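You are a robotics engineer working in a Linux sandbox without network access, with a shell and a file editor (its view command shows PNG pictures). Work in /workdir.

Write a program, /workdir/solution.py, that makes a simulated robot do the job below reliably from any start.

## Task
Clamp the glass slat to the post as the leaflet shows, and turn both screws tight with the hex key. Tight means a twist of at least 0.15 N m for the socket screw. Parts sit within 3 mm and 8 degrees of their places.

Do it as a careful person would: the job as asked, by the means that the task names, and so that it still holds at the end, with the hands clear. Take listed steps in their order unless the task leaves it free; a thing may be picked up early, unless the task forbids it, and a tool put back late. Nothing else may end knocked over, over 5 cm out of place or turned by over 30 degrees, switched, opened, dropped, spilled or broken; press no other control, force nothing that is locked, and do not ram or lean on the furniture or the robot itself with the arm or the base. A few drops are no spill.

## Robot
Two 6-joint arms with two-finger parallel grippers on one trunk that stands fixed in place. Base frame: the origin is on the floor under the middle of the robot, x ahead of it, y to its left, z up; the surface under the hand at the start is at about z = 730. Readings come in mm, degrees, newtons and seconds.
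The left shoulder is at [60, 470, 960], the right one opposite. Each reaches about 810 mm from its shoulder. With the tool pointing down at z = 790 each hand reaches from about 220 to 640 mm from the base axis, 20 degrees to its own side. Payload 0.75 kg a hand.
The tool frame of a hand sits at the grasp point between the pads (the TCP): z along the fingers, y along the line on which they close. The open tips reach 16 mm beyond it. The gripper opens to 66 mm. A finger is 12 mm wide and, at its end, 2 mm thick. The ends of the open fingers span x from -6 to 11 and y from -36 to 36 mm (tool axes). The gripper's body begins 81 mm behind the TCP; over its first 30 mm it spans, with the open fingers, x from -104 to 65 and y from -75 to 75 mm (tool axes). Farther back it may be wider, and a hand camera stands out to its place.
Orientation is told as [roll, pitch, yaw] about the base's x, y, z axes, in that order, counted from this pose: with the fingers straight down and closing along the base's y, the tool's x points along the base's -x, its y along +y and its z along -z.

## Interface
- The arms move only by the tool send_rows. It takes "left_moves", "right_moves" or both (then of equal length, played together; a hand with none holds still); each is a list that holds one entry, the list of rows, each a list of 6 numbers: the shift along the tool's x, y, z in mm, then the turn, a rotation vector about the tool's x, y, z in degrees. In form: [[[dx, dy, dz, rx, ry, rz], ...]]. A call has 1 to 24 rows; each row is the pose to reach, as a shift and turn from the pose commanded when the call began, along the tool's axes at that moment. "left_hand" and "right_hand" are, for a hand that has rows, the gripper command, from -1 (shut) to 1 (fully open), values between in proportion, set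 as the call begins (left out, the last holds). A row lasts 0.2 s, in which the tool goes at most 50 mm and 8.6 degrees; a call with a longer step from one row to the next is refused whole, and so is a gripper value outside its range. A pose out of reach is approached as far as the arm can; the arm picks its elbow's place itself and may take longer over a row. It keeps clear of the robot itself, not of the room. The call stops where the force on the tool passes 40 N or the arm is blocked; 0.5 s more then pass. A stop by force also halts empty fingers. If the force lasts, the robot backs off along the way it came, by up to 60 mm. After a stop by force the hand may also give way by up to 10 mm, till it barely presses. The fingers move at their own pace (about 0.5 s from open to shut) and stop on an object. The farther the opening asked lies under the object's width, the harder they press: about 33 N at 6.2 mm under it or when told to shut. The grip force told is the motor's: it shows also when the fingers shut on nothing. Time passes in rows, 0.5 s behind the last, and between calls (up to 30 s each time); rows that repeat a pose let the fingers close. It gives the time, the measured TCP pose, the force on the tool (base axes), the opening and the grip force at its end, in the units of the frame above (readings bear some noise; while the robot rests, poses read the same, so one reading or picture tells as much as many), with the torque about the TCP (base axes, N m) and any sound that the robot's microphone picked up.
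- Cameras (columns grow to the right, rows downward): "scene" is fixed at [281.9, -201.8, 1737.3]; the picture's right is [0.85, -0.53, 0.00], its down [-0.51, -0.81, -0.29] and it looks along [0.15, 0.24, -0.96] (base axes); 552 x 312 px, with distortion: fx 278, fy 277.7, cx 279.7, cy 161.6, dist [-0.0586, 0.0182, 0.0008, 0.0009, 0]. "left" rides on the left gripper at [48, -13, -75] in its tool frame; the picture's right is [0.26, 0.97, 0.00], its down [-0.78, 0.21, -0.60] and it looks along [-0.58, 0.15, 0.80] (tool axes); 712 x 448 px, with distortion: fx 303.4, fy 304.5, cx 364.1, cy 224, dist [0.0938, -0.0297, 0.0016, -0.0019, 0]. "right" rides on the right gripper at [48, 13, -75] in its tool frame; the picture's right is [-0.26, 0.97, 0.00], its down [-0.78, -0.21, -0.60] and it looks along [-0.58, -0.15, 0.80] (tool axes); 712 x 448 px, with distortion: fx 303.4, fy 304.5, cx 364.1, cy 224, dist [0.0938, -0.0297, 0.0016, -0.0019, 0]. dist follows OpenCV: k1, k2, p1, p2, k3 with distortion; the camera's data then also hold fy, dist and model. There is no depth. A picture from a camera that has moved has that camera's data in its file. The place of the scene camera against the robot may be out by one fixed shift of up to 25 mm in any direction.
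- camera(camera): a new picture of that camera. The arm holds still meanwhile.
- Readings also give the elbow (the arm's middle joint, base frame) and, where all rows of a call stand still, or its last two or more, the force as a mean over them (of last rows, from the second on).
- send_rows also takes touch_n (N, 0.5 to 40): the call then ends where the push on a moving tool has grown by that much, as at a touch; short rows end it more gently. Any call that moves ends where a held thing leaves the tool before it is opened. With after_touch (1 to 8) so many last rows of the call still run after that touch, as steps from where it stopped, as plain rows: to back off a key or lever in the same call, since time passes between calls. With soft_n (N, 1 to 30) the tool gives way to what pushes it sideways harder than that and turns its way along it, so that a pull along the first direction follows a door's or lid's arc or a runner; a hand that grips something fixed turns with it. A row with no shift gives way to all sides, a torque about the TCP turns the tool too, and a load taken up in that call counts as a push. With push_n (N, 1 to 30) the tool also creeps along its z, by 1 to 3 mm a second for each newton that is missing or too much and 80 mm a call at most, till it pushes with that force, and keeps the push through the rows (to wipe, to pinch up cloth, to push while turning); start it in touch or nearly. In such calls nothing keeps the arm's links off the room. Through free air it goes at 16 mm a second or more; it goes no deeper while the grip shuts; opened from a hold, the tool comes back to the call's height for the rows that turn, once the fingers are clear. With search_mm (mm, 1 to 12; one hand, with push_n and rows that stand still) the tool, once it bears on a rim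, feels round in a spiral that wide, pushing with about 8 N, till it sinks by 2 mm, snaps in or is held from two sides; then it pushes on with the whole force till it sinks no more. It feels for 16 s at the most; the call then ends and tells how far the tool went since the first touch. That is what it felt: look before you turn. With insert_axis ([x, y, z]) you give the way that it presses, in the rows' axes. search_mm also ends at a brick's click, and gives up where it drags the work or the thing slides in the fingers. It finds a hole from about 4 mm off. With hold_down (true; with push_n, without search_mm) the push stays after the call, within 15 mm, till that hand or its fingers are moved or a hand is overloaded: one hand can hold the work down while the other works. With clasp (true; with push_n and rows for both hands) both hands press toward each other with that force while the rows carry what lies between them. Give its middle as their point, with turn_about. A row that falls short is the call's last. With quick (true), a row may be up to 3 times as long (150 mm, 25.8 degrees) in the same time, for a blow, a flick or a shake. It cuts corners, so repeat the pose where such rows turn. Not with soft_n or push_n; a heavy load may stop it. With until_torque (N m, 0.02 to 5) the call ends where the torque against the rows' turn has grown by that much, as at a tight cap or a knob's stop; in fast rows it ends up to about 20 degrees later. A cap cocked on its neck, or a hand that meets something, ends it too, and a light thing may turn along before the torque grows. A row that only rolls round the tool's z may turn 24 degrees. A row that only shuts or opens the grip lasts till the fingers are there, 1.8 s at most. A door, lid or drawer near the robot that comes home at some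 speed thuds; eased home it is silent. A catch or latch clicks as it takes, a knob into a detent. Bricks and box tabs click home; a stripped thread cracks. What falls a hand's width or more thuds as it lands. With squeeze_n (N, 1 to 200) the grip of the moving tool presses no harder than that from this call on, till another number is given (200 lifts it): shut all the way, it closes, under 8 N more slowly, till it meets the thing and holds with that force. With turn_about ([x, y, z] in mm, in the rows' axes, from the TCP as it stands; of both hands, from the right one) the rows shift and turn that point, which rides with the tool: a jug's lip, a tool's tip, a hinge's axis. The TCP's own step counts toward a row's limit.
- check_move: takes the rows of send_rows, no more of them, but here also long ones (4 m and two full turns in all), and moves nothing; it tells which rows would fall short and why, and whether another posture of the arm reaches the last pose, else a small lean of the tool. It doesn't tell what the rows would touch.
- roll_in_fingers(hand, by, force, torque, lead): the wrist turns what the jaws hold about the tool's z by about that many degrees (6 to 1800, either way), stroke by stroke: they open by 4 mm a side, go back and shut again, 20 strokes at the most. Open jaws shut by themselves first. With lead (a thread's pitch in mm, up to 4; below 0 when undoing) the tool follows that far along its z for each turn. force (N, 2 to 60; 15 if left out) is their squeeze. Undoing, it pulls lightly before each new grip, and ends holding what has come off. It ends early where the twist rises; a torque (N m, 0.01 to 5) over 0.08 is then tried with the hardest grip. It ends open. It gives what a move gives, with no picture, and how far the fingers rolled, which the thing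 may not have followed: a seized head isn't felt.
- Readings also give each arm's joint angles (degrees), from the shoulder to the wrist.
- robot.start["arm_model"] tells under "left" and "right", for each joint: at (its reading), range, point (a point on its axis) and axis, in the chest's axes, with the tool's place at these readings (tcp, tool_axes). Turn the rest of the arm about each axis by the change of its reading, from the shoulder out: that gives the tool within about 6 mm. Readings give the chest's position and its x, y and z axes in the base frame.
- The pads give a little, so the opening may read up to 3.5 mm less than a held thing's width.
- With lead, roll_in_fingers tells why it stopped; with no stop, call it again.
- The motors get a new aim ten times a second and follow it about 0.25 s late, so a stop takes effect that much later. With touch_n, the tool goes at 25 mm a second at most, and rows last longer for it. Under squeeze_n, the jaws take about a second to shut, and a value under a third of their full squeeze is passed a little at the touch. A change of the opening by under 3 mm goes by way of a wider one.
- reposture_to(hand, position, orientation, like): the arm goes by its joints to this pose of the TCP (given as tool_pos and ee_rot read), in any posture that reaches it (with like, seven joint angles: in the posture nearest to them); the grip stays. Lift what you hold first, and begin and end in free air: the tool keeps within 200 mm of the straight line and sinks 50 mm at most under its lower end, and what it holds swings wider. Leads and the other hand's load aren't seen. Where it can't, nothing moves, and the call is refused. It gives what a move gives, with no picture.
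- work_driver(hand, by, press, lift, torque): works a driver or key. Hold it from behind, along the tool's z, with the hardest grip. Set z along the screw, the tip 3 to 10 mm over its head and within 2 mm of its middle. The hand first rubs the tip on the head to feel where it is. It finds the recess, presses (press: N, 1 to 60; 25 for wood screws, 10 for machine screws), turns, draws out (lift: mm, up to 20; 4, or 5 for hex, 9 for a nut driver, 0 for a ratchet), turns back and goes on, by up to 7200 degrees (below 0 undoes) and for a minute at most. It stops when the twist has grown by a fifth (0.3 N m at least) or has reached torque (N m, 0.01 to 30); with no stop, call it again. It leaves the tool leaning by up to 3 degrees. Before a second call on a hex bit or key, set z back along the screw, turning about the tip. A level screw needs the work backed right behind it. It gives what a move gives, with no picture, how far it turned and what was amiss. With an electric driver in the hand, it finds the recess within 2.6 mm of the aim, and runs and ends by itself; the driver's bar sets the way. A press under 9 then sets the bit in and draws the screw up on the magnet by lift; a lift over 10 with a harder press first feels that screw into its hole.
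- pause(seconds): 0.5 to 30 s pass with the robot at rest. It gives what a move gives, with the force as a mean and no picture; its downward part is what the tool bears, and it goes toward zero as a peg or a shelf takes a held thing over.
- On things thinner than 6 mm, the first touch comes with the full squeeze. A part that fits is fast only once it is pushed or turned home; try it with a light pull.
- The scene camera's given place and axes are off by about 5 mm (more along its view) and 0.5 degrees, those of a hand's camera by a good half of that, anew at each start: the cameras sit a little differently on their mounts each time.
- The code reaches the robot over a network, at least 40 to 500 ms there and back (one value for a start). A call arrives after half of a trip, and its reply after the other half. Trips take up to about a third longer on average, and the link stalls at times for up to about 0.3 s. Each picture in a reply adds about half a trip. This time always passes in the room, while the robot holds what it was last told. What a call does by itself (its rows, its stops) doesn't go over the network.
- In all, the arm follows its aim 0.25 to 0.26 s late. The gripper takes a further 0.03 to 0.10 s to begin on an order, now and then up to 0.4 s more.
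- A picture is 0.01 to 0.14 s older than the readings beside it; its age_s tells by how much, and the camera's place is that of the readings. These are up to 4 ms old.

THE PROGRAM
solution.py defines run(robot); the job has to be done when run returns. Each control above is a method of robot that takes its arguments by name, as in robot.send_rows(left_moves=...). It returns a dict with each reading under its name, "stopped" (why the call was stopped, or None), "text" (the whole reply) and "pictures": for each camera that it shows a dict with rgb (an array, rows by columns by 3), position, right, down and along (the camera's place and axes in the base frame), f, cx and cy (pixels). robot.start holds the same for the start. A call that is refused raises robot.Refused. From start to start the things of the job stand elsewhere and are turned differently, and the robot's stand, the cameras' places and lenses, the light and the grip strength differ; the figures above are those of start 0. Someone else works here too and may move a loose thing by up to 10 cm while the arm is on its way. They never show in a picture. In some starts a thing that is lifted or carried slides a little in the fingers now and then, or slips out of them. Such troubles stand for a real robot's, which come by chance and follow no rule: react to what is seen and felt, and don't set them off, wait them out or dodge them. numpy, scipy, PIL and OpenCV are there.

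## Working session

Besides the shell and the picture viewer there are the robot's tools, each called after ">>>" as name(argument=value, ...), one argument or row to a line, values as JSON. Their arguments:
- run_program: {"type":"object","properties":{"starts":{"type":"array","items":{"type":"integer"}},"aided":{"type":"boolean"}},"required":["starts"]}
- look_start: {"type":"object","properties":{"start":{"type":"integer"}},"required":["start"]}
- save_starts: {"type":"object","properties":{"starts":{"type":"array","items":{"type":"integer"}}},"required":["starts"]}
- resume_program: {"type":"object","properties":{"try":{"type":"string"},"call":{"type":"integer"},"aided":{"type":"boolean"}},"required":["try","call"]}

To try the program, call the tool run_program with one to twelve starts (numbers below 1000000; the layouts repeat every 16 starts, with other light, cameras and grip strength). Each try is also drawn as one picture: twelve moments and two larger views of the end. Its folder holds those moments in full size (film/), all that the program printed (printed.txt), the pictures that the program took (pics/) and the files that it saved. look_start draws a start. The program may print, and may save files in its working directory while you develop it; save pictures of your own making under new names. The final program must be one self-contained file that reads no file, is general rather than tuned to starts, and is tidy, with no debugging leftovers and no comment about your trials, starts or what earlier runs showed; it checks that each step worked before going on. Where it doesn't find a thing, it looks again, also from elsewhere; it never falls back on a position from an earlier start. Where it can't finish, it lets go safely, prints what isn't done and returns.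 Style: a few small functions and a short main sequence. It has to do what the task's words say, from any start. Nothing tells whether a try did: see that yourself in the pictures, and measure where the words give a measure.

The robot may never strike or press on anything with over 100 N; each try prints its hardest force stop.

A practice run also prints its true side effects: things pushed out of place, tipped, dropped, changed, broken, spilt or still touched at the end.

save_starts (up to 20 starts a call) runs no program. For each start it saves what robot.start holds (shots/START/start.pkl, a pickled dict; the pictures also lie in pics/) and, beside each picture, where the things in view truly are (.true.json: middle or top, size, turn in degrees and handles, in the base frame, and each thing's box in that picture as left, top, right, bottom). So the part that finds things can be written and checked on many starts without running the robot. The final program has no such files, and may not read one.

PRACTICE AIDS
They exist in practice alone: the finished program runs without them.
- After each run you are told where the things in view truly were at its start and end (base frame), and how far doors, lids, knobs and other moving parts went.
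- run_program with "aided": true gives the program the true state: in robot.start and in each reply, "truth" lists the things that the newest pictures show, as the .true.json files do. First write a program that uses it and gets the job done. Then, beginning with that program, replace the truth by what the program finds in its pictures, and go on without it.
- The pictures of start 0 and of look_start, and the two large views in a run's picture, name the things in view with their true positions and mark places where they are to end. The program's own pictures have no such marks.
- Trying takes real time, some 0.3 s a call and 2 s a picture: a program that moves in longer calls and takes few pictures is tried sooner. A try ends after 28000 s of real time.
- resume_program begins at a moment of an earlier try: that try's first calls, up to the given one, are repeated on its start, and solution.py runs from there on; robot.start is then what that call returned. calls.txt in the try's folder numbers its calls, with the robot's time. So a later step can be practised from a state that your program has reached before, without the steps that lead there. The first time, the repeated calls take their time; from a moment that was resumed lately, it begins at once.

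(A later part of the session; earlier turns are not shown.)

```bash
cd /workdir; cat src/f_things.py
```

```text
from e_bench import *

# ---------------------------------------------------------------- the things on the bench, and finding them


class Thing:
    """haunts: where to look first, from the jig. grips: (point for the fingertips, hand's yaw, width), in the thing's
    frame. period: the turn after which it looks the same (0: round). level: its height over the board as laid out.
    sure: the share of its edges that proves it. weight: in N."""

    def __init__(self, name, shape, colour, haunts=(), grips=(), period=360, level=0.0, sure=0.55, weight=0.0, rest=pose()):
        self.name, self.shape, self.colour, self.haunts, self.grips = name, shape, colour, haunts, grips
        self.period, self.level, self.sure, self.weight, self.rest = period, level, sure, weight, rest
        self.place = self.origin = None
        self.misses = 0                                     # how often a grip on it has failed
        self.rocks = {KEY: 0.07, COVER: 4}.get(shape, 1)    # how well the hand's camera tells its tilt in the hand
        self.rise = 2.5 if shape in (PAD, COVER) else 0.12  # the same for its height

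    @property
    def middle(self):
        return carry(self.place, self.shape.middle)

    @property
    def fallen(self):
        return bool(tilt_of(self.place) > 60)

    @property
    def slack(self):
        """How much wider than the thing the fingers come down."""
        return 11 if self.fallen else 18

    def turned(self, T):
        """The poses in which the thing is just as it is at T; one that has fallen may be stood up in any turn."""
        if tilt_of(T) > 60:
            return [T, T @ pose((0, 0, 25), turn(X, 180))][:1 + (self.shape is PIN)]
        return [T @ flat(0, 0, 0, yaw) for yaw in range(0, 360, 15 if self.fallen else self.period or 15)]

    def rests(self, spot, step, lying=False):
        """The poses in which it can stand, or else lie, with its middle over the spot."""
        rest, period = (LYING[self.shape][0], 360) if lying else (self.rest, self.period or 1)
        rest = moved(rest, -carry(rest, self.shape.middle) * (1, 1, 0))
        return [flat(*spot, yaw) @ rest for yaw in range(0, period, step)]

    def grasps(self, leans):
        """The tool's poses, in the thing's frame, that take it as it lies now, each with the width of the grip."""
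        rest, grips = pose(), self.grips
        if self.fallen:
            rest, grips = LYING[self.shape]
            grips = [grip for x, yaw, width in grips for grip in around((x, 0, 1.2), width, (yaw, yaw + 180))]
        return [(inv(rest) @ hand_at(point + (0, 0, 4.5 * abs(np.sin(np.radians(lean)))), yaw, lean), width)
                for point, yaw, width in grips for lean in leans]

    def doubt(self, shift, askew=False):
        """The spread of its pose, where it lies and is known to within shift."""
        rise, tilt = (4, 8) if askew else (self.rise, 0.05)
        return spread(shift, shift, rise, tilt, tilt, min(6, 100 * shift / self.shape.radius))


ACROSS = (90, 270)


def around(point, width, yaws=(0, 180)):
    return [(np.array(point, float), yaw, width) for yaw in yaws]


class Bench:
    def __init__(self, robot):
        self.robot, self.arms = robot, [Arm(robot, "left"), Arm(robot, "right")]
        self.left, self.right = self.arms
        self.left.other, self.right.other = self.right, self.left
        self.gauge = self.key_turn = None
        self.home = self.board = None                       # the jig's pose at the start, and the same riding on the board
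        right = [(-170, -190), (-170, -330), (-170, -40), (-110, -260), (-230, -260), (-190, -110), (-60, -350)]
        left = [(70, 270), (50, 380), (-110, 380), (110, 330), (-40, 300), (120, 220), (-190, 390)]
        self.jig = Thing("jig", JIG, is_reddish, [(0, 0)], sure=0.5)
        self.rack = Thing("rack", RACK, is_wood, [(-196, -266)],
                          [grip for y in range(-50, 51, 25) for grip in around((0, y, 2.5), 28, ACROSS)], 180)
        self.ridges = [Thing("ridge", RIDGE, is_wood, [(x, 315)], around((0, 0, 0), 36) + around((0, 0, 0), 8, ACROSS), 180)
                       for x in (-67, 21)]
        self.rests = Thing("rests", RESTS, is_wood, [(0, 0)])
        self.stand = Thing("key's stand", STAND, is_wood, [(-10, -250)], period=90, sure=0.45)
        self.key = Thing("key", KEY, is_yellow, [(-10, -250)], around((0, -TIP[0], 87), 18, [90]), 180, sure=0.45, weight=0.5)
        self.post = Thing("post", POST, is_grey, [(-165, -10), (-165, -70), (-165, 50)], around((0, 0, 14), 40, ACROSS), weight=8)
        self.glass = Thing("glass", GLASS, is_green, [(-125, 215)],
                           around((0, 0, -1), 58, ACROSS) + around((0, 0, 1.5), 58, ACROSS), 360, 12, 0.5, 2.4)
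        self.pins = [Thing("pin", PIN, is_yellow, right, around((0, 0, 12), 8, [0]), 0, sure=0.68) for _ in CLAMPS]
        self.screws = [Thing("screw", SCREW, is_dark, right, around((0, 0, 24.5), 13, [0]), 0, sure=0.65) for _ in CLAMPS]
        self.pads = [Thing("pad", PAD, is_dark, [(-160, 315)], around((0, 0, 1.8), 40, [0]), 180, 8, 0.7) for _ in CLAMPS]
        self.covers = [Thing("cover", COVER, is_grey, left, around((-8, 0, 7), 44) + around((-16.5, 0, 7), 57, ACROSS),
                             sure=0.5, weight=1, rest=pose((0, 0, 1.7), turn(Y, -7.4))) for _ in CLAMPS]
        self.things = [self.jig, self.rests, self.rack, *self.ridges, self.stand, self.key, self.post, self.glass,
                       *self.pins, *self.screws, *self.pads, *self.covers]

    def besides(self, *things):
        return [other for other in self.things if other.place is not None and other not in things]

    def shift(self, motion, *but):
        """Note that the board has moved so, with all that is on it."""
        for thing in self.besides(*but):
            if self.ground(thing.middle) == BOARD:
                thing.place = motion @ thing.place
        self.board = motion @ self.board

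    def ground(self, point):
        """The height of what lies under the point: the board, the table or the floor."""
        (x, y, _), (ahead, aside, _) = (carry(inv(frame), point) for frame in (self.board, self.home))
        return BOARD if -270 < x < 130 and abs(y) < 430 else TABLE if ahead > -270 and aside < 610 else 0

    def buried(self, point, thing, margin=0.0):
        """Whether the point is in the ground or in some other thing, or within margin beside one."""
        inside = any(other.shape.holds(other.place, point, margin) for other in self.besides(thing))
        return inside or point[2] < self.ground(point)

    def vacant(self, thing, T):
        """Whether the thing could be at T, for all that is known of the others."""
        middle, hosts = carry(T, thing.shape.middle), {KEY: self.stand, STAND: self.key, SCREW: self.rack}
        core = np.vstack([middle, middle + 0.7 * (carry(T, thing.shape.skin) - middle)])
        return not any(other.shape.holds(other.place, core)
                       or other.shape is thing.shape and np.linalg.norm(other.middle - middle) < 12
                       for other in self.besides(thing, hosts.get(thing.shape), self.rests, *self.ridges))

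    def screens(self, thing):
        """What may hide the thing."""
        return [(other.shape, other.place) for other in self.besides(thing)]

    def crowd(self, *things):
        """Points on all known things but these."""
        return np.vstack([carry(other.place, other.shape.points) for other in self.besides(*things)])

    # ------------------------------------------------------------ moving clear of things

    def clearance(self, tool, opening, points, load=None, gap=0):
        """How far the hand, and a load (shape, pose in the hand), stay from the points and from the board."""
        x, y, z = carry(inv(tool), points).T
        back, y = TIP[2] - z, abs(y)
        fingers = (-back, back - 100, -1.2 - 0.36 * back - x, x - 8.5 - 0.2 * back,
                   y - opening / 2 - 2.3 - 0.42 * back, gap / 2 - y)
        body, camera = (96 - back, back - 200, -104 - x, x - 65, y - 75), (68 - back, back - 130, 20 - x, x - 76, y - 38)
        corners = [(-104, 75, -81), (-104, -75, -81), (65, 75, -81), (65, -75, -81), (76, 38, -53), (76, -38, -53)]
        least = min(carry(tool, corners)[:, 2].min() - BOARD, *(np.max(part, 0).min() for part in (fingers, body, camera)))
        if load:
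            shape, held = load
            inside = abs(carry(inv(tool @ held), points) - shape.middle) - (shape.high - shape.low) / 2
            least = min(least, inside.max(1).min())
        return least

    def travel(self, arm, goal, opening=None):
        """Go to goal, with the other hand out of the way."""
        if not arm.other.cargo:
            self.park(arm.other)
        self.hop(arm, goal, opening)

    def park(self, arm):
        if np.linalg.norm(arm.miss(parking(arm))[:3]) > 60:
            self.hop(arm, parking(arm))

    def hop(self, arm, goal, opening=None):
        """Go up, across at a height that clears everything, and down to goal."""
        start, thing, points = arm.tool, arm.cargo, self.crowd(arm.cargo)
        first, last = arm.q, arm.solve(goal)
        hang = carry(start, TIP)[2] - carry(thing.place, thing.shape.points)[:, 2].min() if thing else 0
        for level in np.arange(BOARD + 50 + hang, 1000, 15):
            a, b = (moved(T, (0, 0, max(0, level - carry(T, TIP)[2]))) for T in (start, goal))
            way = [pose(a[:3, 3] + share * (b - a)[:3, 3], arm.place(first + share * (last - first))[:3, :3])
                   for share in np.linspace(0, 1, 20)]
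            if min(self.clearance(T, 66, points, thing and (thing.shape, arm.held)) for T in way) > (26 if thing else 18):
                break
        pace = 28 - 2 * arm.load[2] if thing else 45
        if a[2, 3] > start[2, 3] + 3:
            arm.move(a, pace=pace / 2)
        arm.move(b, b, goal, pace=pace, opening=opening)

    # ------------------------------------------------------------ looking

    def behold(self, point, distance, number=0, arms=None):
        """A view of the point from the arm that is nearer; each number gives another side."""
        points = self.crowd()
        for side in np.roll((0, 40, -40, 80, -80), -number):
            for arm in sorted(arms or self.arms, key=lambda arm: np.linalg.norm(point - arm.shoulder)):
                for back in range(0, 200, 25):
                    stand = vantage(arm, point, distance + back, bearing(arm.shoulder, point) * 0.6 + side, 8)
                    if stand is not None and self.clearance(stand, 66, points) > 20:
                        self.travel(arm, stand, opening=66)
                        return arm.look()
        return None

    def close_up(self, thing, number):
        return self.behold(thing.middle, 150 + thing.shape.radius, number)

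    def judge(self, view, thing, guess, doubt, start=None, reaches=(8, 6, 4, 3, 2, 2)):
        """The thing's pose near guess, and how well the view bears it out."""
        T, share = view.fit(thing.shape, guess, doubt, self.screens(thing), reaches, start)
        skin = carry(T, thing.shape.skin)
        skin = view.project(skin[view.open_to(skin, self.screens(thing))])
        skin = skin[view.shows(skin)]
        coloured = len(skin) == 0 or view.sample(np.float32(view.tint(thing.colour)), skin).mean() > 0.3
        return T, share * (1 if coloured else 0.65)

    def locate(self, view, thing, guess, shift):
        """The same for a thing that lies as at guess but for about shift, tried from many starts."""
        doubt = thing.doubt(shift)
        starts = [moved(guess, offset) for offset in square(1.5 * shift + 1.5, 1.5 + thing.shape.radius / 50 + shift / 3)]
        starts.append(view.sweep(thing.shape, guess, self.screens(thing), 6 * shift))
        ray = unit(carry(guess, thing.shape.middle) - view.camera[:3, 3])
        starts += [moved(starts[-1], depth * ray) for depth in (-9, -4.5, 4.5, 9) if thing.rise > 1]
        fits = [view.fit(thing.shape, guess, doubt, self.screens(thing), (5, 3, 2), start) for start in starts]
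        start = max(fits, key=lambda fit: fit[1] - 0.01 * np.sum((fit[0] - guess)[:2, 3] ** 2) / shift ** 2)[0]
        return self.judge(view, thing, guess, doubt, start, (4, 3, 2, 2))

    def guesses(self, view, thing, middle, reach, level, lying):
        """A dozen distinct rough poses in which the thing could rest at that level."""
        rests, found = thing.rests((0, 0, level), int(np.clip(500 / thing.shape.radius, 4, 12)), lying), []
        for guess in view.scan(thing.shape, rests, middle, reach, view.tint(thing.colour)):
            skin, foot = carry(guess, thing.shape.skin), np.r_[carry(guess, thing.shape.middle)[:2], level]
            borne = level == BOARD + thing.level > BOARD or self.buried(foot - Z, thing, thing.shape.radius / 3)
            if borne and level >= self.ground(foot) and self.vacant(thing, guess) and all(
                    np.linalg.norm(skin - carry(T, thing.shape.skin), axis=1).max() > 9 for T in found):
                found.append(guess)
            if len(found) == 12:
                break
        return found

    def recognise(self, view, thing, middle, reach, stances, decoys=()):
        """The best pose for the thing that the view offers near middle, and its merit; stances: (level, lying)."""
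        best, reaches = (None, 0.0), (9, 7, 5, 4, 3, 2, 2)[2 * (thing.shape.radius < 60):]
        if view is None:
            return best
        others = self.screens(thing)
        view = view.without([(SLAB, self.board), *others])
        for level, lying in stances:
            for guess in self.guesses(view, thing, middle, reach, level, lying):
                for askew in (False, True)[:1 + (thing.shape is COVER or len(stances) > 1 and bool(lying or thing.period))]:
                    T, merit = self.judge(view, thing, guess, thing.doubt(6, askew), reaches=reaches)
                    shown = view.open_to(view.edges_of(thing.shape, T)[0], others, 3).sum()
                    shown /= max(1, len(view.edges_of(thing.shape, T, through=True)[0]))
                    merit -= 0.08 * askew + 0.02 * max(0, abs(T[2, 3] - guess[2, 3]) - 4)
                    merit -= 0.1 * sum(np.linalg.norm(carry(T, thing.shape.middle) - decoy) < 15 for decoy in decoys)
                    best = max(best, (T, merit * min(1, shown / 0.6)), key=lambda one: one[1])
        return best

    def weigh_up(self, thing, views, poses):
        """The one of the poses, turned end for end if need be, that the views bear out best; and their merits."""
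        poses += [T @ flat(0, 0, 0, 180) for T in poses if thing.shape is GLASS]
        fits = [[self.locate(view, thing, T, 2) for view in views] for T in poses]
        best = max(fits, key=lambda both: both[0][1] + both[1][1])
        return best[0][0], [merit for _, merit in best]

    def search(self, thing, spots, stances):
        """Look for the thing at the spots in turn, and from nearer by where it seems to be; tell whether it is found."""
        last, decoys = thing.place, []
        for number, spot in enumerate(spots):
            side = sum(np.allclose(spot, earlier) for earlier in spots[:number])
            far = self.behold(spot, 240 + thing.shape.radius * 0.6, side)
            T, merit = self.recognise(far, thing, spot, 150, stances, decoys)
            dbg("find", thing.name, number, merit, None if T is None else T[:3, 3]); far and snap(far, [] if T is None else [(thing.shape, T)])  #DBG
            if merit > thing.sure - 0.12:
                thing.place = T
                decoys.append(thing.middle)
                near = self.close_up(thing, side + 1 + number % 2) or far
                closer, merit = self.recognise(near, thing, thing.middle, 0 if thing.period == 0 else 60, stances)
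                thing.place, merits = self.weigh_up(thing, (near, far), [T] + [closer] * int(merit > thing.sure - 0.15))
                dbg("  close", merit, thing.place[:3, 3], round(yaw_of(thing.place)), round(tilt_of(thing.place)), *merits); snap(near, [(thing.shape, thing.place)])  #DBG
                if min(merit, *merits) > thing.sure - 0.15 and np.mean(merits) > thing.sure - 0.02:
                    return True
                thing.place = last
        return False

    def haunts(self, thing):
        return [carry(self.board, (x, y, 15)) for x, y in thing.haunts] * 2

    def spot(self, thing):
        """Look for the thing where and as it is laid out; tell whether it is there."""
        return self.search(thing, self.haunts(thing), [(BOARD + thing.level, False)])

    def find(self, thing):
        """Look for the thing however it lies: where it was last, where it belongs, and then all over the board and beyond."""
        levels, spots = {BOARD + thing.level, TABLE, BOARD, BOARD + 18}, self.haunts(thing)
        if thing.place is None:
            spots[:0] = [carry(self.home, (150, y, 0)) for y in (270, 370) * 2 if thing.shape is COVER]
        elif thing.shape is not GLASS and self.refit(self.close_up(thing, 1), thing, 3, thing.sure - 0.15):
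            return
        else:
            levels |= {BOARD + top for top in (28, 38, 42, 58) if self.post.shape.gap(self.post.place, thing.middle[None]) < 40}
            spots[:0] = [np.r_[thing.middle[:2], BOARD + 15]] * 3
        spots += [carry(self.board, (x, y, 15)) for x in (-190, 0, 170) for y in (0, -170, 170, -340, 340)]
        if not self.search(thing, spots, [(level, lying) for level in levels for lying in {False, thing.shape in LYING}]):
            raise Trouble(f"the {thing.name} is not to be found")

    def refit(self, view, thing, shift, least=0.37):
        """Update the pose of a thing that should be within about shift of its place; tell whether it is."""
        if view is None:
            return False
        T, merit = self.locate(view, thing, thing.place, shift)
        dbg("refit", thing.name, merit, twist(thing.place, T)[[0, 1, 2, 5]]); snap(view, [(thing.shape, T, self.screens(thing))])  #DBG
        if merit > least:
            thing.place = T
        return merit > least
```

```bash
cd /workdir; cat src/g_handle.py
```

```text
from f_things import *

# ---------------------------------------------------------------- picking up and putting down

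SIDES = (116, -4, -124)                                     # of the last joint, a third of a turn apart
STEEP = (33, 36, 39)                                        # leans at which to take a fallen thing, so as to stand it up


def raised(T, height):
    return moved(T, (0, 0, height))


def ease(bench, arm, tool, width, more, points):
    """A cost for this pose of the hand: infinite where it is out of reach or runs into something."""
    strain = arm.strain(tool)
    room = bench.clearance(tool, min(66, width + more), points, gap=width) if strain < 0 else -1
    cramp = np.inf if room < 0 else np.interp(room, (1, 1.5, 10), (100, 25, 0))
    return cramp + 0.5 * max(0, strain + 25) + 0.03 * abs(arm.solve(tool)[5])


def plan(bench, arm, thing, goals, leans=(0, 8, -8, 16, -16, 24, -24)):
    """The best (pose of the thing, tool pose in its frame, the one of the goals to set it at, width of the grip), or None."""
    points, options = bench.crowd(thing), [(np.inf,)]
    for number, (grip, width) in enumerate(thing.grasps(leans)):
        if any(bench.buried(carry(thing.place @ grip, TIP + (0, side * (width / 2 + 3), 0.5)), thing) for side in (-1, 1)):
            continue
        first, last = (min(((ease(bench, arm, T @ grip, width, more, points), T) for T in places), key=lambda one: one[0])
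                       for places, more in ((thing.turned(thing.place), thing.slack), (goals, 6)))
        lean = 180 - tilt_of(last[1] @ grip)
        if lean < 60:
            options.append((first[0] + last[0] + lean + width * (not thing.fallen) + number / 10, first[1], grip, last[1], width))
    return min(options, key=lambda one: one[0])[1:] or None


def home_in(arm, goal, across=1.2, along=1.5, spot=TIP, tries=5, degrees=1.5):
    """Correct until the tool's spot is that near its goal."""
    for attempt in range(tries + 3):
        miss = arm.miss(goal, spot)
        worst = max(np.hypot(*miss[:2]) / across, abs(miss[2]) / along, np.linalg.norm(miss[3:]) / degrees)
        if worst < 1 or attempt >= tries and np.hypot(*miss[:2]) < 2 * across:
            return
        arm.shift(0.85 * arm.correction(goal, spot, np.array([across, across, along, *[degrees] * 3]) / 3), 3)


def reach_for(bench, arm, thing, grip, width):
    """Bring the open fingers down around the thing, following it by sight."""
    opening = min(66, width + thing.slack)
    tall = carry(thing.place, thing.shape.points)[:, 2].max() - carry(thing.place @ grip, TIP)[2]
    bench.travel(arm, raised(thing.place @ grip, tall + 40), opening=opening)
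    for shift, height in ((3, tall + 8), (1.2, 1)):
        if not bench.refit(arm.look(), thing, shift, max(0.33, thing.sure - 0.2)):
            raise Mishap(f"the {thing.name} is not where it was")
        if height == 1:
            home_in(arm, raised(thing.place @ grip, tall + 5), min(2.5, (opening - width) / 6), 3)
        arm.move(raised(thing.place @ grip, height), pace=8 if height > 1 else 4)
    home_in(arm, thing.place @ grip, *((0.8, 1.3, TIP, 7, 0.7) if thing.shape is KEY else (1.5, 1.3)))
    if thing.fallen or thing.shape is RIDGE:                # so low that the fingertips have to be on the board
        arm.anchor()
        bear_down(arm, 0.5)
    dbg("reach", thing.name, arm.miss(thing.place @ grip))  #DBG


def close_on(arm, thing, width):
    arm.grip(0, squeeze_n=12)
    arm.grip(0, squeeze_n=200)
    dbg("  width", arm.width, width)  #DBG
    if not width - 4.5 < arm.width < width + 2.5:
        raise Mishap(f"the {thing.name} is not in the hand")
    arm.hold(thing, thing.place)
    arm.span = arm.width


def sight_held(bench, arm, view, shift, shifts, slides=(0,), slack=0.0, pitches=(0,)):
    """Fit the held thing from starts that far along the fingers' width, slid that far out of them, and pitched so."""
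    thing, across = arm.cargo, arm.tool[:3, 1]
    shape, slender = HELD_SCREW if thing.shape is SCREW else thing.shape, thing.period == 0
    pivot = flat(*carry(arm.tool, TIP - 5.5 * slender * Z), np.degrees(np.arctan2(-across[0], across[1])))
    free, fits, others = thing.rise > 1, [], bench.screens(thing) * slender
    pitching = max(0.7, 2 * slack / (1 + free), max(pitches) / 3) * thing.rocks
    doubt = shift, 0.3, max(thing.rise, slack), 0.4 * min(1, thing.rocks), pitching, 0.6
    reaches = (12, 8, 6, 4, 3, 2, 2)[2 if slender else not free:]
    for slid in slides:
        guess = raised(thing.place, -slid)
        starts = [pivot @ pose((x, 0, z), turn(Y, pitch)) @ inv(pivot) @ guess for x in shifts
                  for z in (0, -3.5, 3.5)[:1 + 2 * free] for pitch in ((0, -6, 6) if thing.shape is COVER else pitches)]
        fits.append(view.best_fit(shape, guess, swing(guess, pivot, *doubt), starts, others, reaches))
    return max(fits, key=lambda fit: fit[1])


def take(bench, arm, thing, grip, width, rise=25, leeway=2.5):
    """Pick the thing up, gripping it anew where it sits farther than leeway from its place in the hand."""
    reach_for(bench, arm, thing, grip, width)
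    thing.origin = thing.place
    for attempt in range(3):
        close_on(arm, thing, width)
        arm.held[1, 3] = inv(grip)[1, 3]                    # the fingers centre it, and turn a fallen one their way
        if thing.fallen:
            arm.held = moved(inv(grip), inv(grip)[:3, :3] @ (inv(arm.held)[:3, 3] - grip[:3, 3]) * (-1, 0, -1))
        thing.place, view = arm.tool @ arm.held, arm.look()
        T, _ = sight_held(bench, arm, view, 1.2, (0, -1.5, 1.5, -3, 3))
        dbg("  gripped", _, twist(arm.held, inv(arm.tool) @ T), (inv(arm.tool) @ T - inv(grip))[:3, 3]); snap(view, [(thing.shape, T)])  #DBG
        arm.hold(thing, T)
        if attempt == 2 or thing.fallen or abs((arm.held - inv(grip))[0, 3]) < leeway:
            break
        arm.cargo = None
        arm.grip(min(66, width + 12))
        home_in(arm, thing.place @ grip, 0.6 * leeway, 1.3)
    arm.load, goal = thing.weight * Z, raised(arm.tool, rise)
    if thing is bench.key and not thing.fallen:             # it leans in its stand, which rights it on the way out
        goal = moved(goal, (bench.stand.place - thing.place)[:3, 3] * (1, 1, 0))
    for _ in range(3):
        arm.move(goal, pace=6)
        dbg("  lift", arm.miss(goal))  #DBG
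        if arm.miss(goal)[2] < 10:
            return
    raise Mishap(f"the {thing.name} does not come up")


def check_hold(bench, arm, view, shift=0.3):
    """See how the thing sits in the hand now: much as before, unless it has plainly slid or turned."""
    thing = arm.cargo
    if arm.width < arm.span - 3:
        raise Mishap(f"the {thing.name} has left the hand")
    thin, slender = thing.rise > 1, thing.period == 0
    slides = range(0, 25, 8) if thin else range(-4, 25, 4)
    fits = [(sight_held(bench, arm, view, shift, (0, -2, 2)[:1 + 2 * thin]), 0),
            (sight_held(bench, arm, view, shift, [0], slides, 2), 0.14 if slender else 0.08)]
    if slender:
        pitched = sight_held(bench, arm, view, max(shift, 0.8), (0, -2, 2), slack=1, pitches=range(-32, 33, 8))
        fits.append((pitched, 0.04 if shift > 1 else 0.12))
    (T, merit), _ = max(fits, key=lambda fit: fit[0][1] - fit[1])
    dbg("hold", thing.name, fits[0][0][1], merit, arm.width, twist(arm.held, inv(arm.tool) @ T)); snap(view, [(thing.shape, T), (POST, bench.post.place, bench.screens(bench.post))][:1 + (bench.post.place is not None)], "h")  #DBG
    if merit > 0.35:
        arm.hold(thing, T)


def sight_shaft(bench, arm):
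    """The key's handle hides its shaft from the hand's camera: show it to the other hand's, from three sides."""
    key, watcher, errors = arm.cargo, arm.other, []
    show = hand_at(bench.stand.place[:3, 3] + (0, 110, 200), 0)
    bench.travel(arm, show @ flat(0, 0, 0, SIDES[0] - arm.solve(show)[5]))
    lens = watcher.mount[:3, 3] + 330 * unit(np.array([-1, 0.26 * watcher.sign, 1]))
    bench.hop(watcher, hand_at(key.middle, bearing(watcher.shoulder, key.middle), 28, lens), 66)
    for side in SIDES:
        if side != SIDES[0]:
            arm.roll(side)
        view = watcher.look()
        frame = flat(*carry(key.place, 85 * Z), bearing(view.camera[:3, 3], key.middle))
        starts = [frame @ pose((0, y, 0), turn(X, tilt)) @ inv(frame) @ key.place
                  for y in range(-9, 10, 3) for tilt in range(-12, 13, 2)]
        T, merit = view.best_fit(SHAFT, key.place, swing(key.place, frame, 0.01, 8, 0.01, 8, 0.01, 0.01), starts, (), (3, 2, 2))
        dbg("  shaft", merit, twist(inv(frame) @ key.place, inv(frame) @ T)[[1, 3]]); snap(view, [(SHAFT, T), (SHAFT, key.place)], "s")  #DBG
        errors.append(twist(arm.held, inv(arm.tool) @ T) if merit > 0.5 else None)
    if any(error is None for error in errors):
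        return check_hold(bench, arm, arm.look(), 1.5)
    sighted = arm.tool @ moved(arm.held, 2 * np.mean(errors, 0))        # what is amiss with the watcher cancels out
    arm.hold(key, sighted)
    check_hold(bench, arm, arm.look())
    arm.hold(key, raised(sighted, key.place[2, 3] - sighted[2, 3]))
    dbg("sighted", 2 * np.mean(errors, 0), arm.held[:3, 3], 180 - tilt_of(arm.held))  #DBG


def let_go(bench, arm, rise=45):
    """Take the strain off the arm, open the fingers as far as there is room and draw them off upward."""
    points, arm.cargo, arm.load = bench.crowd(arm.cargo), None, 0 * Z
    arm.send([arm.q] * 2)
    arm.slacken()
    openings = [min(66, arm.width + more) for more in (26, 18, 12)]
    roomy = (opening for opening in openings if bench.clearance(arm.tool, opening, points, gap=arm.width) > 1)
    arm.grip(next(roomy, min(66, arm.width + 8)))
    dbg("  open", arm.width, arm.force, arm.tool[:3, 3])  #DBG
    goal = raised(arm.tool, rise)
    arm.move(goal, pace=5)
    dbg("  off", arm.miss(goal))  #DBG


def bear_down(arm, degrees):
    """Lower the hand by the shoulder alone, which presses without sliding."""
    arm.shift(degrees * SHOULDER, 4)


def wiggle(arm, tool, spot, radius, rock=0.0):
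    """With the wrist, spiral the held spot out and in again round its goal, rocking it a little about the vertical."""
    steer = np.linalg.pinv(arm.slopes(arm.q, carry(arm.tool, spot))[[0, 1, 5], 3:])
    angles = np.arange(1, 23) * np.pi / 4
    sweep = np.c_[np.cos(angles), np.sin(angles), 0.3 * np.sin(1.6 * angles)] * abs(np.sin(angles / 5.5))[:, None] ** 0.7
    centre = arm.miss(tool, spot)[[0, 1, 5]].clip(-3, 3)
    sweep = radius * sweep + np.outer(rock * np.sin(angles * 4 / 11), Z)
    arm.send([arm.aim + np.r_[0, 0, 0, steer @ (centre + one)] for one in sweep])
    arm.heading[3:] = 0


def feel_in(arm, tool, spot, mouth, rock=0.0):
    """From just over a mouth that high above the tool's goal, press lightly and wiggle; give how deep the thing went."""
    rim, hover, enough = raised(tool, mouth), raised(tool, mouth + 2), 0.6 * min(mouth, 8)
    drift = arm.slopes(arm.q, carry(tool, spot))[:3, 1]
    hover = moved(hover, drift * (1, 1, 0) * 2 / drift[2])
    arm.move(hover, pace=3)
    home_in(arm, hover, 0.9, 1.5, spot, 3, 0.8)
    dbg("  hover", arm.miss(hover, spot))  #DBG
    bear_down(arm, 1.0 + 0.13 * arm.load[2] + 0.12 * -arm.miss(hover, spot)[2])
    spirals = [(2.2, 0, 0), (3.2, 0, 0), *[(3.2, 1.8, 0), (3.2, -0.9, 1.6), (3.2, -0.9, -1.6)] * bool(rock), (4.4, 0, 0)]
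    for number, (radius, x, y) in enumerate([*spirals, (0, 0, 0)]):
        if 1.2 < arm.miss(rim, spot)[2] < enough:
            bear_down(arm, 0.35)
        dbg("  feel", radius, arm.miss(rim, spot), arm.force)  #DBG
        if arm.miss(rim, spot)[2] > enough or not radius:
            return arm.miss(rim, spot)[2]
        wiggle(arm, moved(tool, (x, y, 0)), spot, radius, rock * (-1) ** number)


def push_home(arm, tool, spot):
    """Follow the thing down to its seat; give the height that is left."""
    for _ in range(4):
        left = -arm.miss(tool, spot)[2]
        arm.send(arm.route(raised(tool, max(0, left - 8)), pace=2))
        bear_down(arm, 0.6)
        dbg("  home", arm.miss(tool, spot), arm.force)  #DBG
        if -arm.miss(tool, spot)[2] < 0.8 or left + arm.miss(tool, spot)[2] < 0.5:
            break
    return -arm.miss(tool, spot)[2]


def present(bench, arm, base, where, height, aside=0.0, doubt=0.3):
    """Bring the held thing that high over its place (where, in the base's frame), looking at both on the way;
    give the tool's pose that will set it there."""
    def tool(height):
        return base.place @ flat(aside, 0, height) @ where @ inv(arm.held)

    hidden = arm.cargo.shape is KEY and tilt_of(arm.held) > 160
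    if hidden:
        sight_shaft(bench, arm)
    if base.shape is COVER:                                 # a screw's tilt in the fingers shows best before the bright jig
        bench.travel(arm, moved(tool(0), carry(bench.jig.place, (-55, 0, 100)) - carry(base.place @ where, 0 * Z)))
        check_hold(bench, arm, arm.look(), 1.5)
        doubt = 0.3
    bench.travel(arm, tool(height + 22))
    seen = base in (bench.jig, bench.stand)                 # what is set on these hides most of them
    for last in (False, True):
        view = arm.look()
        if not hidden:
            check_hold(bench, arm, view, doubt)
        seen |= bench.refit(view, base, 1 if last else 2)
        if not last:
            arm.move(tool(height), pace=6)
    if not seen:
        raise Mishap(f"the {base.name} is not where it was")
    return base.place @ where @ inv(arm.held)


def buckled(bench, arm):
    """Whether a screw that gives way under the hand has swung aside in the fingers, rather than gone in."""
    thing, before = arm.cargo, arm.held
    if thing.shape is not SCREW:
        return False
    check_hold(bench, arm, arm.look())
    if tilt_of(thing.place) < 14:
        arm.hold(thing, arm.tool @ before)
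    return tilt_of(thing.place) >= 14


def seat(bench, arm, base, where, mouth):
    """Bring the held thing to its place on the base, in through a mouth that high."""
    thing = arm.cargo
    for attempt in range(4):
        tool = present(bench, arm, base, where, *((24, -5) if thing.shape is COVER else (mouth + 10, 0)), 1.5 if attempt else 0.3)
        spot, leeway = arm.held[:3, 3], {PIN: 1.4, COVER: 2.2}.get(thing.shape, 3.2) + 0.4 * attempt
        if thing.shape is COVER:                            # down beside the post's tube first
            arm.move(moved(tool, base.place[:3, :3] @ (-5, 0, 10)), pace=4)
        depth = feel_in(arm, tool, spot, mouth)
        if depth > min(3.5, mouth / 2) and not buckled(bench, arm) and push_home(arm, tool, spot) < leeway:
            return
        if thing.period == 0 and depth <= 3.5:
            arm.hold(thing, raised(thing.place, depth))
        arm.move(raised(arm.tool, mouth + 10 + arm.miss(tool)[2]), pace=4)
    raise Mishap(f"the {thing.name} does not go in")


def set_down(bench, arm, goal):
    """Stand the held thing at goal, on something flat, and let go."""
    bench.travel(arm, raised(goal @ inv(arm.held), 30))
    check_hold(bench, arm, arm.look(), 1.5)
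    tool, spot = goal @ inv(arm.held), arm.held[:3, 3]
    arm.move(raised(tool, 3), pace=4)
    home_in(arm, raised(tool, 3), 2, 1.5, spot, 4)
    push_home(arm, tool, spot)
    let_go(bench, arm)


def put_back(bench, arm):
    """Return the held thing to where it was taken from, and the key to its stand."""
    thing = arm.cargo
    if thing is bench.key and tilt_of(thing.origin) < 60:
        yaw = yaw_of(thing.origin) + wrap(yaw_of(bench.board) + bench.key_turn - yaw_of(thing.origin), 180)
        thing.origin = flat(*bench.stand.place[:3, 3], yaw)
        seat(bench, arm, bench.stand, inv(bench.stand.place) @ thing.origin, 45)
        let_go(bench, arm, 70)
    else:
        set_down(bench, arm, thing.origin)


def empty_hands(bench):
    """Put back what a hand still carries, and draw the hands off the work."""
    for arm in bench.arms:
        for attempt in range(4):
            with suppress(Mishap):
                if arm.cargo and arm.cargo.origin is not None and arm.width > arm.span - 3 and attempt < 3:
                    put_back(bench, arm)
                elif arm.cargo or carry(arm.tool, TIP)[2] < BOARD + 120:
                    let_go(bench, arm, 60)
                break


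def follow_jig(bench):
    """See whether the jig has been pushed, and with it what is on it."""
    before = bench.jig.place
    riders = [thing for thing in bench.besides() if JIG.gap(before, thing.middle[None]) < 0]
    bench.find(bench.jig)
    motion, bench.jig.place = bench.jig.place @ inv(before), before
    if np.linalg.norm(twist(before, motion @ before)) > 3:
        for thing in riders:
            thing.place = motion @ thing.place


def persist(bench, thing, step, *args):
    """Do a step with a thing; after a mishap, let go, find the thing again and start over."""
    for attempt in range(6):
        try:
            if attempt:
                follow_jig(bench)
            if attempt or thing.place is None:
                bench.find(thing)
            return step(bench, thing, *args)
        except Mishap as mishap:
            print(f"Setback with the {thing.name}: {mishap}.")
            empty_hands(bench)
    raise Trouble(f"too many setbacks with the {thing.name}")


def free_places(bench, arm, thing, motion):
    """Poses for the thing on a free part of the board that will be handy for the left hand after the motion."""
    spots = [carry(bench.board, (x, y, 0)) for x in range(-230, 91, 20) for y in range(-370, 381, 20)]
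    spots = [spot for spot in spots if 330 < np.linalg.norm((carry(motion, spot) - bench.left.shoulder)[:2]) < 550 and all(
        other.shape.gap(other.place, spot[None]) > min(60, thing.shape.radius) + 22 for other in bench.besides(thing))]
    spots.sort(key=lambda spot: np.linalg.norm(spot - thing.middle) + np.linalg.norm(spot - arm.shoulder))
    if not thing.fallen:
        return [T for spot in spots[:9:2] for T in thing.rests(spot, 30) if abs(wrap(yaw_of(T), thing.period or 360)) < 95]
    points, (grip, width) = bench.crowd(thing), thing.grasps([STEEP[1]])[0]         # a leaning hand has to take it from there
    costs = [(ease(bench, bench.left, T @ grip, width, 40, points), T)
             for spot in spots[:150:3] for T in thing.rests(spot, 30, True)]
    return [T for cost, T in sorted(costs, key=lambda one: one[0])[:12] if cost < np.inf]


def relocate(bench, thing, motion=pose()):
    """Move the thing to where it is easier to take; a fallen pin is stood on top of the post if it can be."""
    for arm, stand_up in [(bench.left, True)] * (thing.fallen and thing.shape is PIN) + [(arm, False) for arm in bench.arms]:
        if stand_up:
            goals, leans = [T for y in (90, 0) for T in thing.turned(bench.post.place @ flat(0, y, 40))], STEEP
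        else:
            goals, leans = free_places(bench, arm, thing, motion), range(-48, 49, 4)
        way = goals and plan(bench, arm, thing, goals, leans)
        if way:
            thing.place, grip, goal, width = way
            take(bench, arm, thing, grip, width)
            return set_down(bench, arm, goal)
    raise Trouble(f"no grip serves to move the {thing.name}")
```

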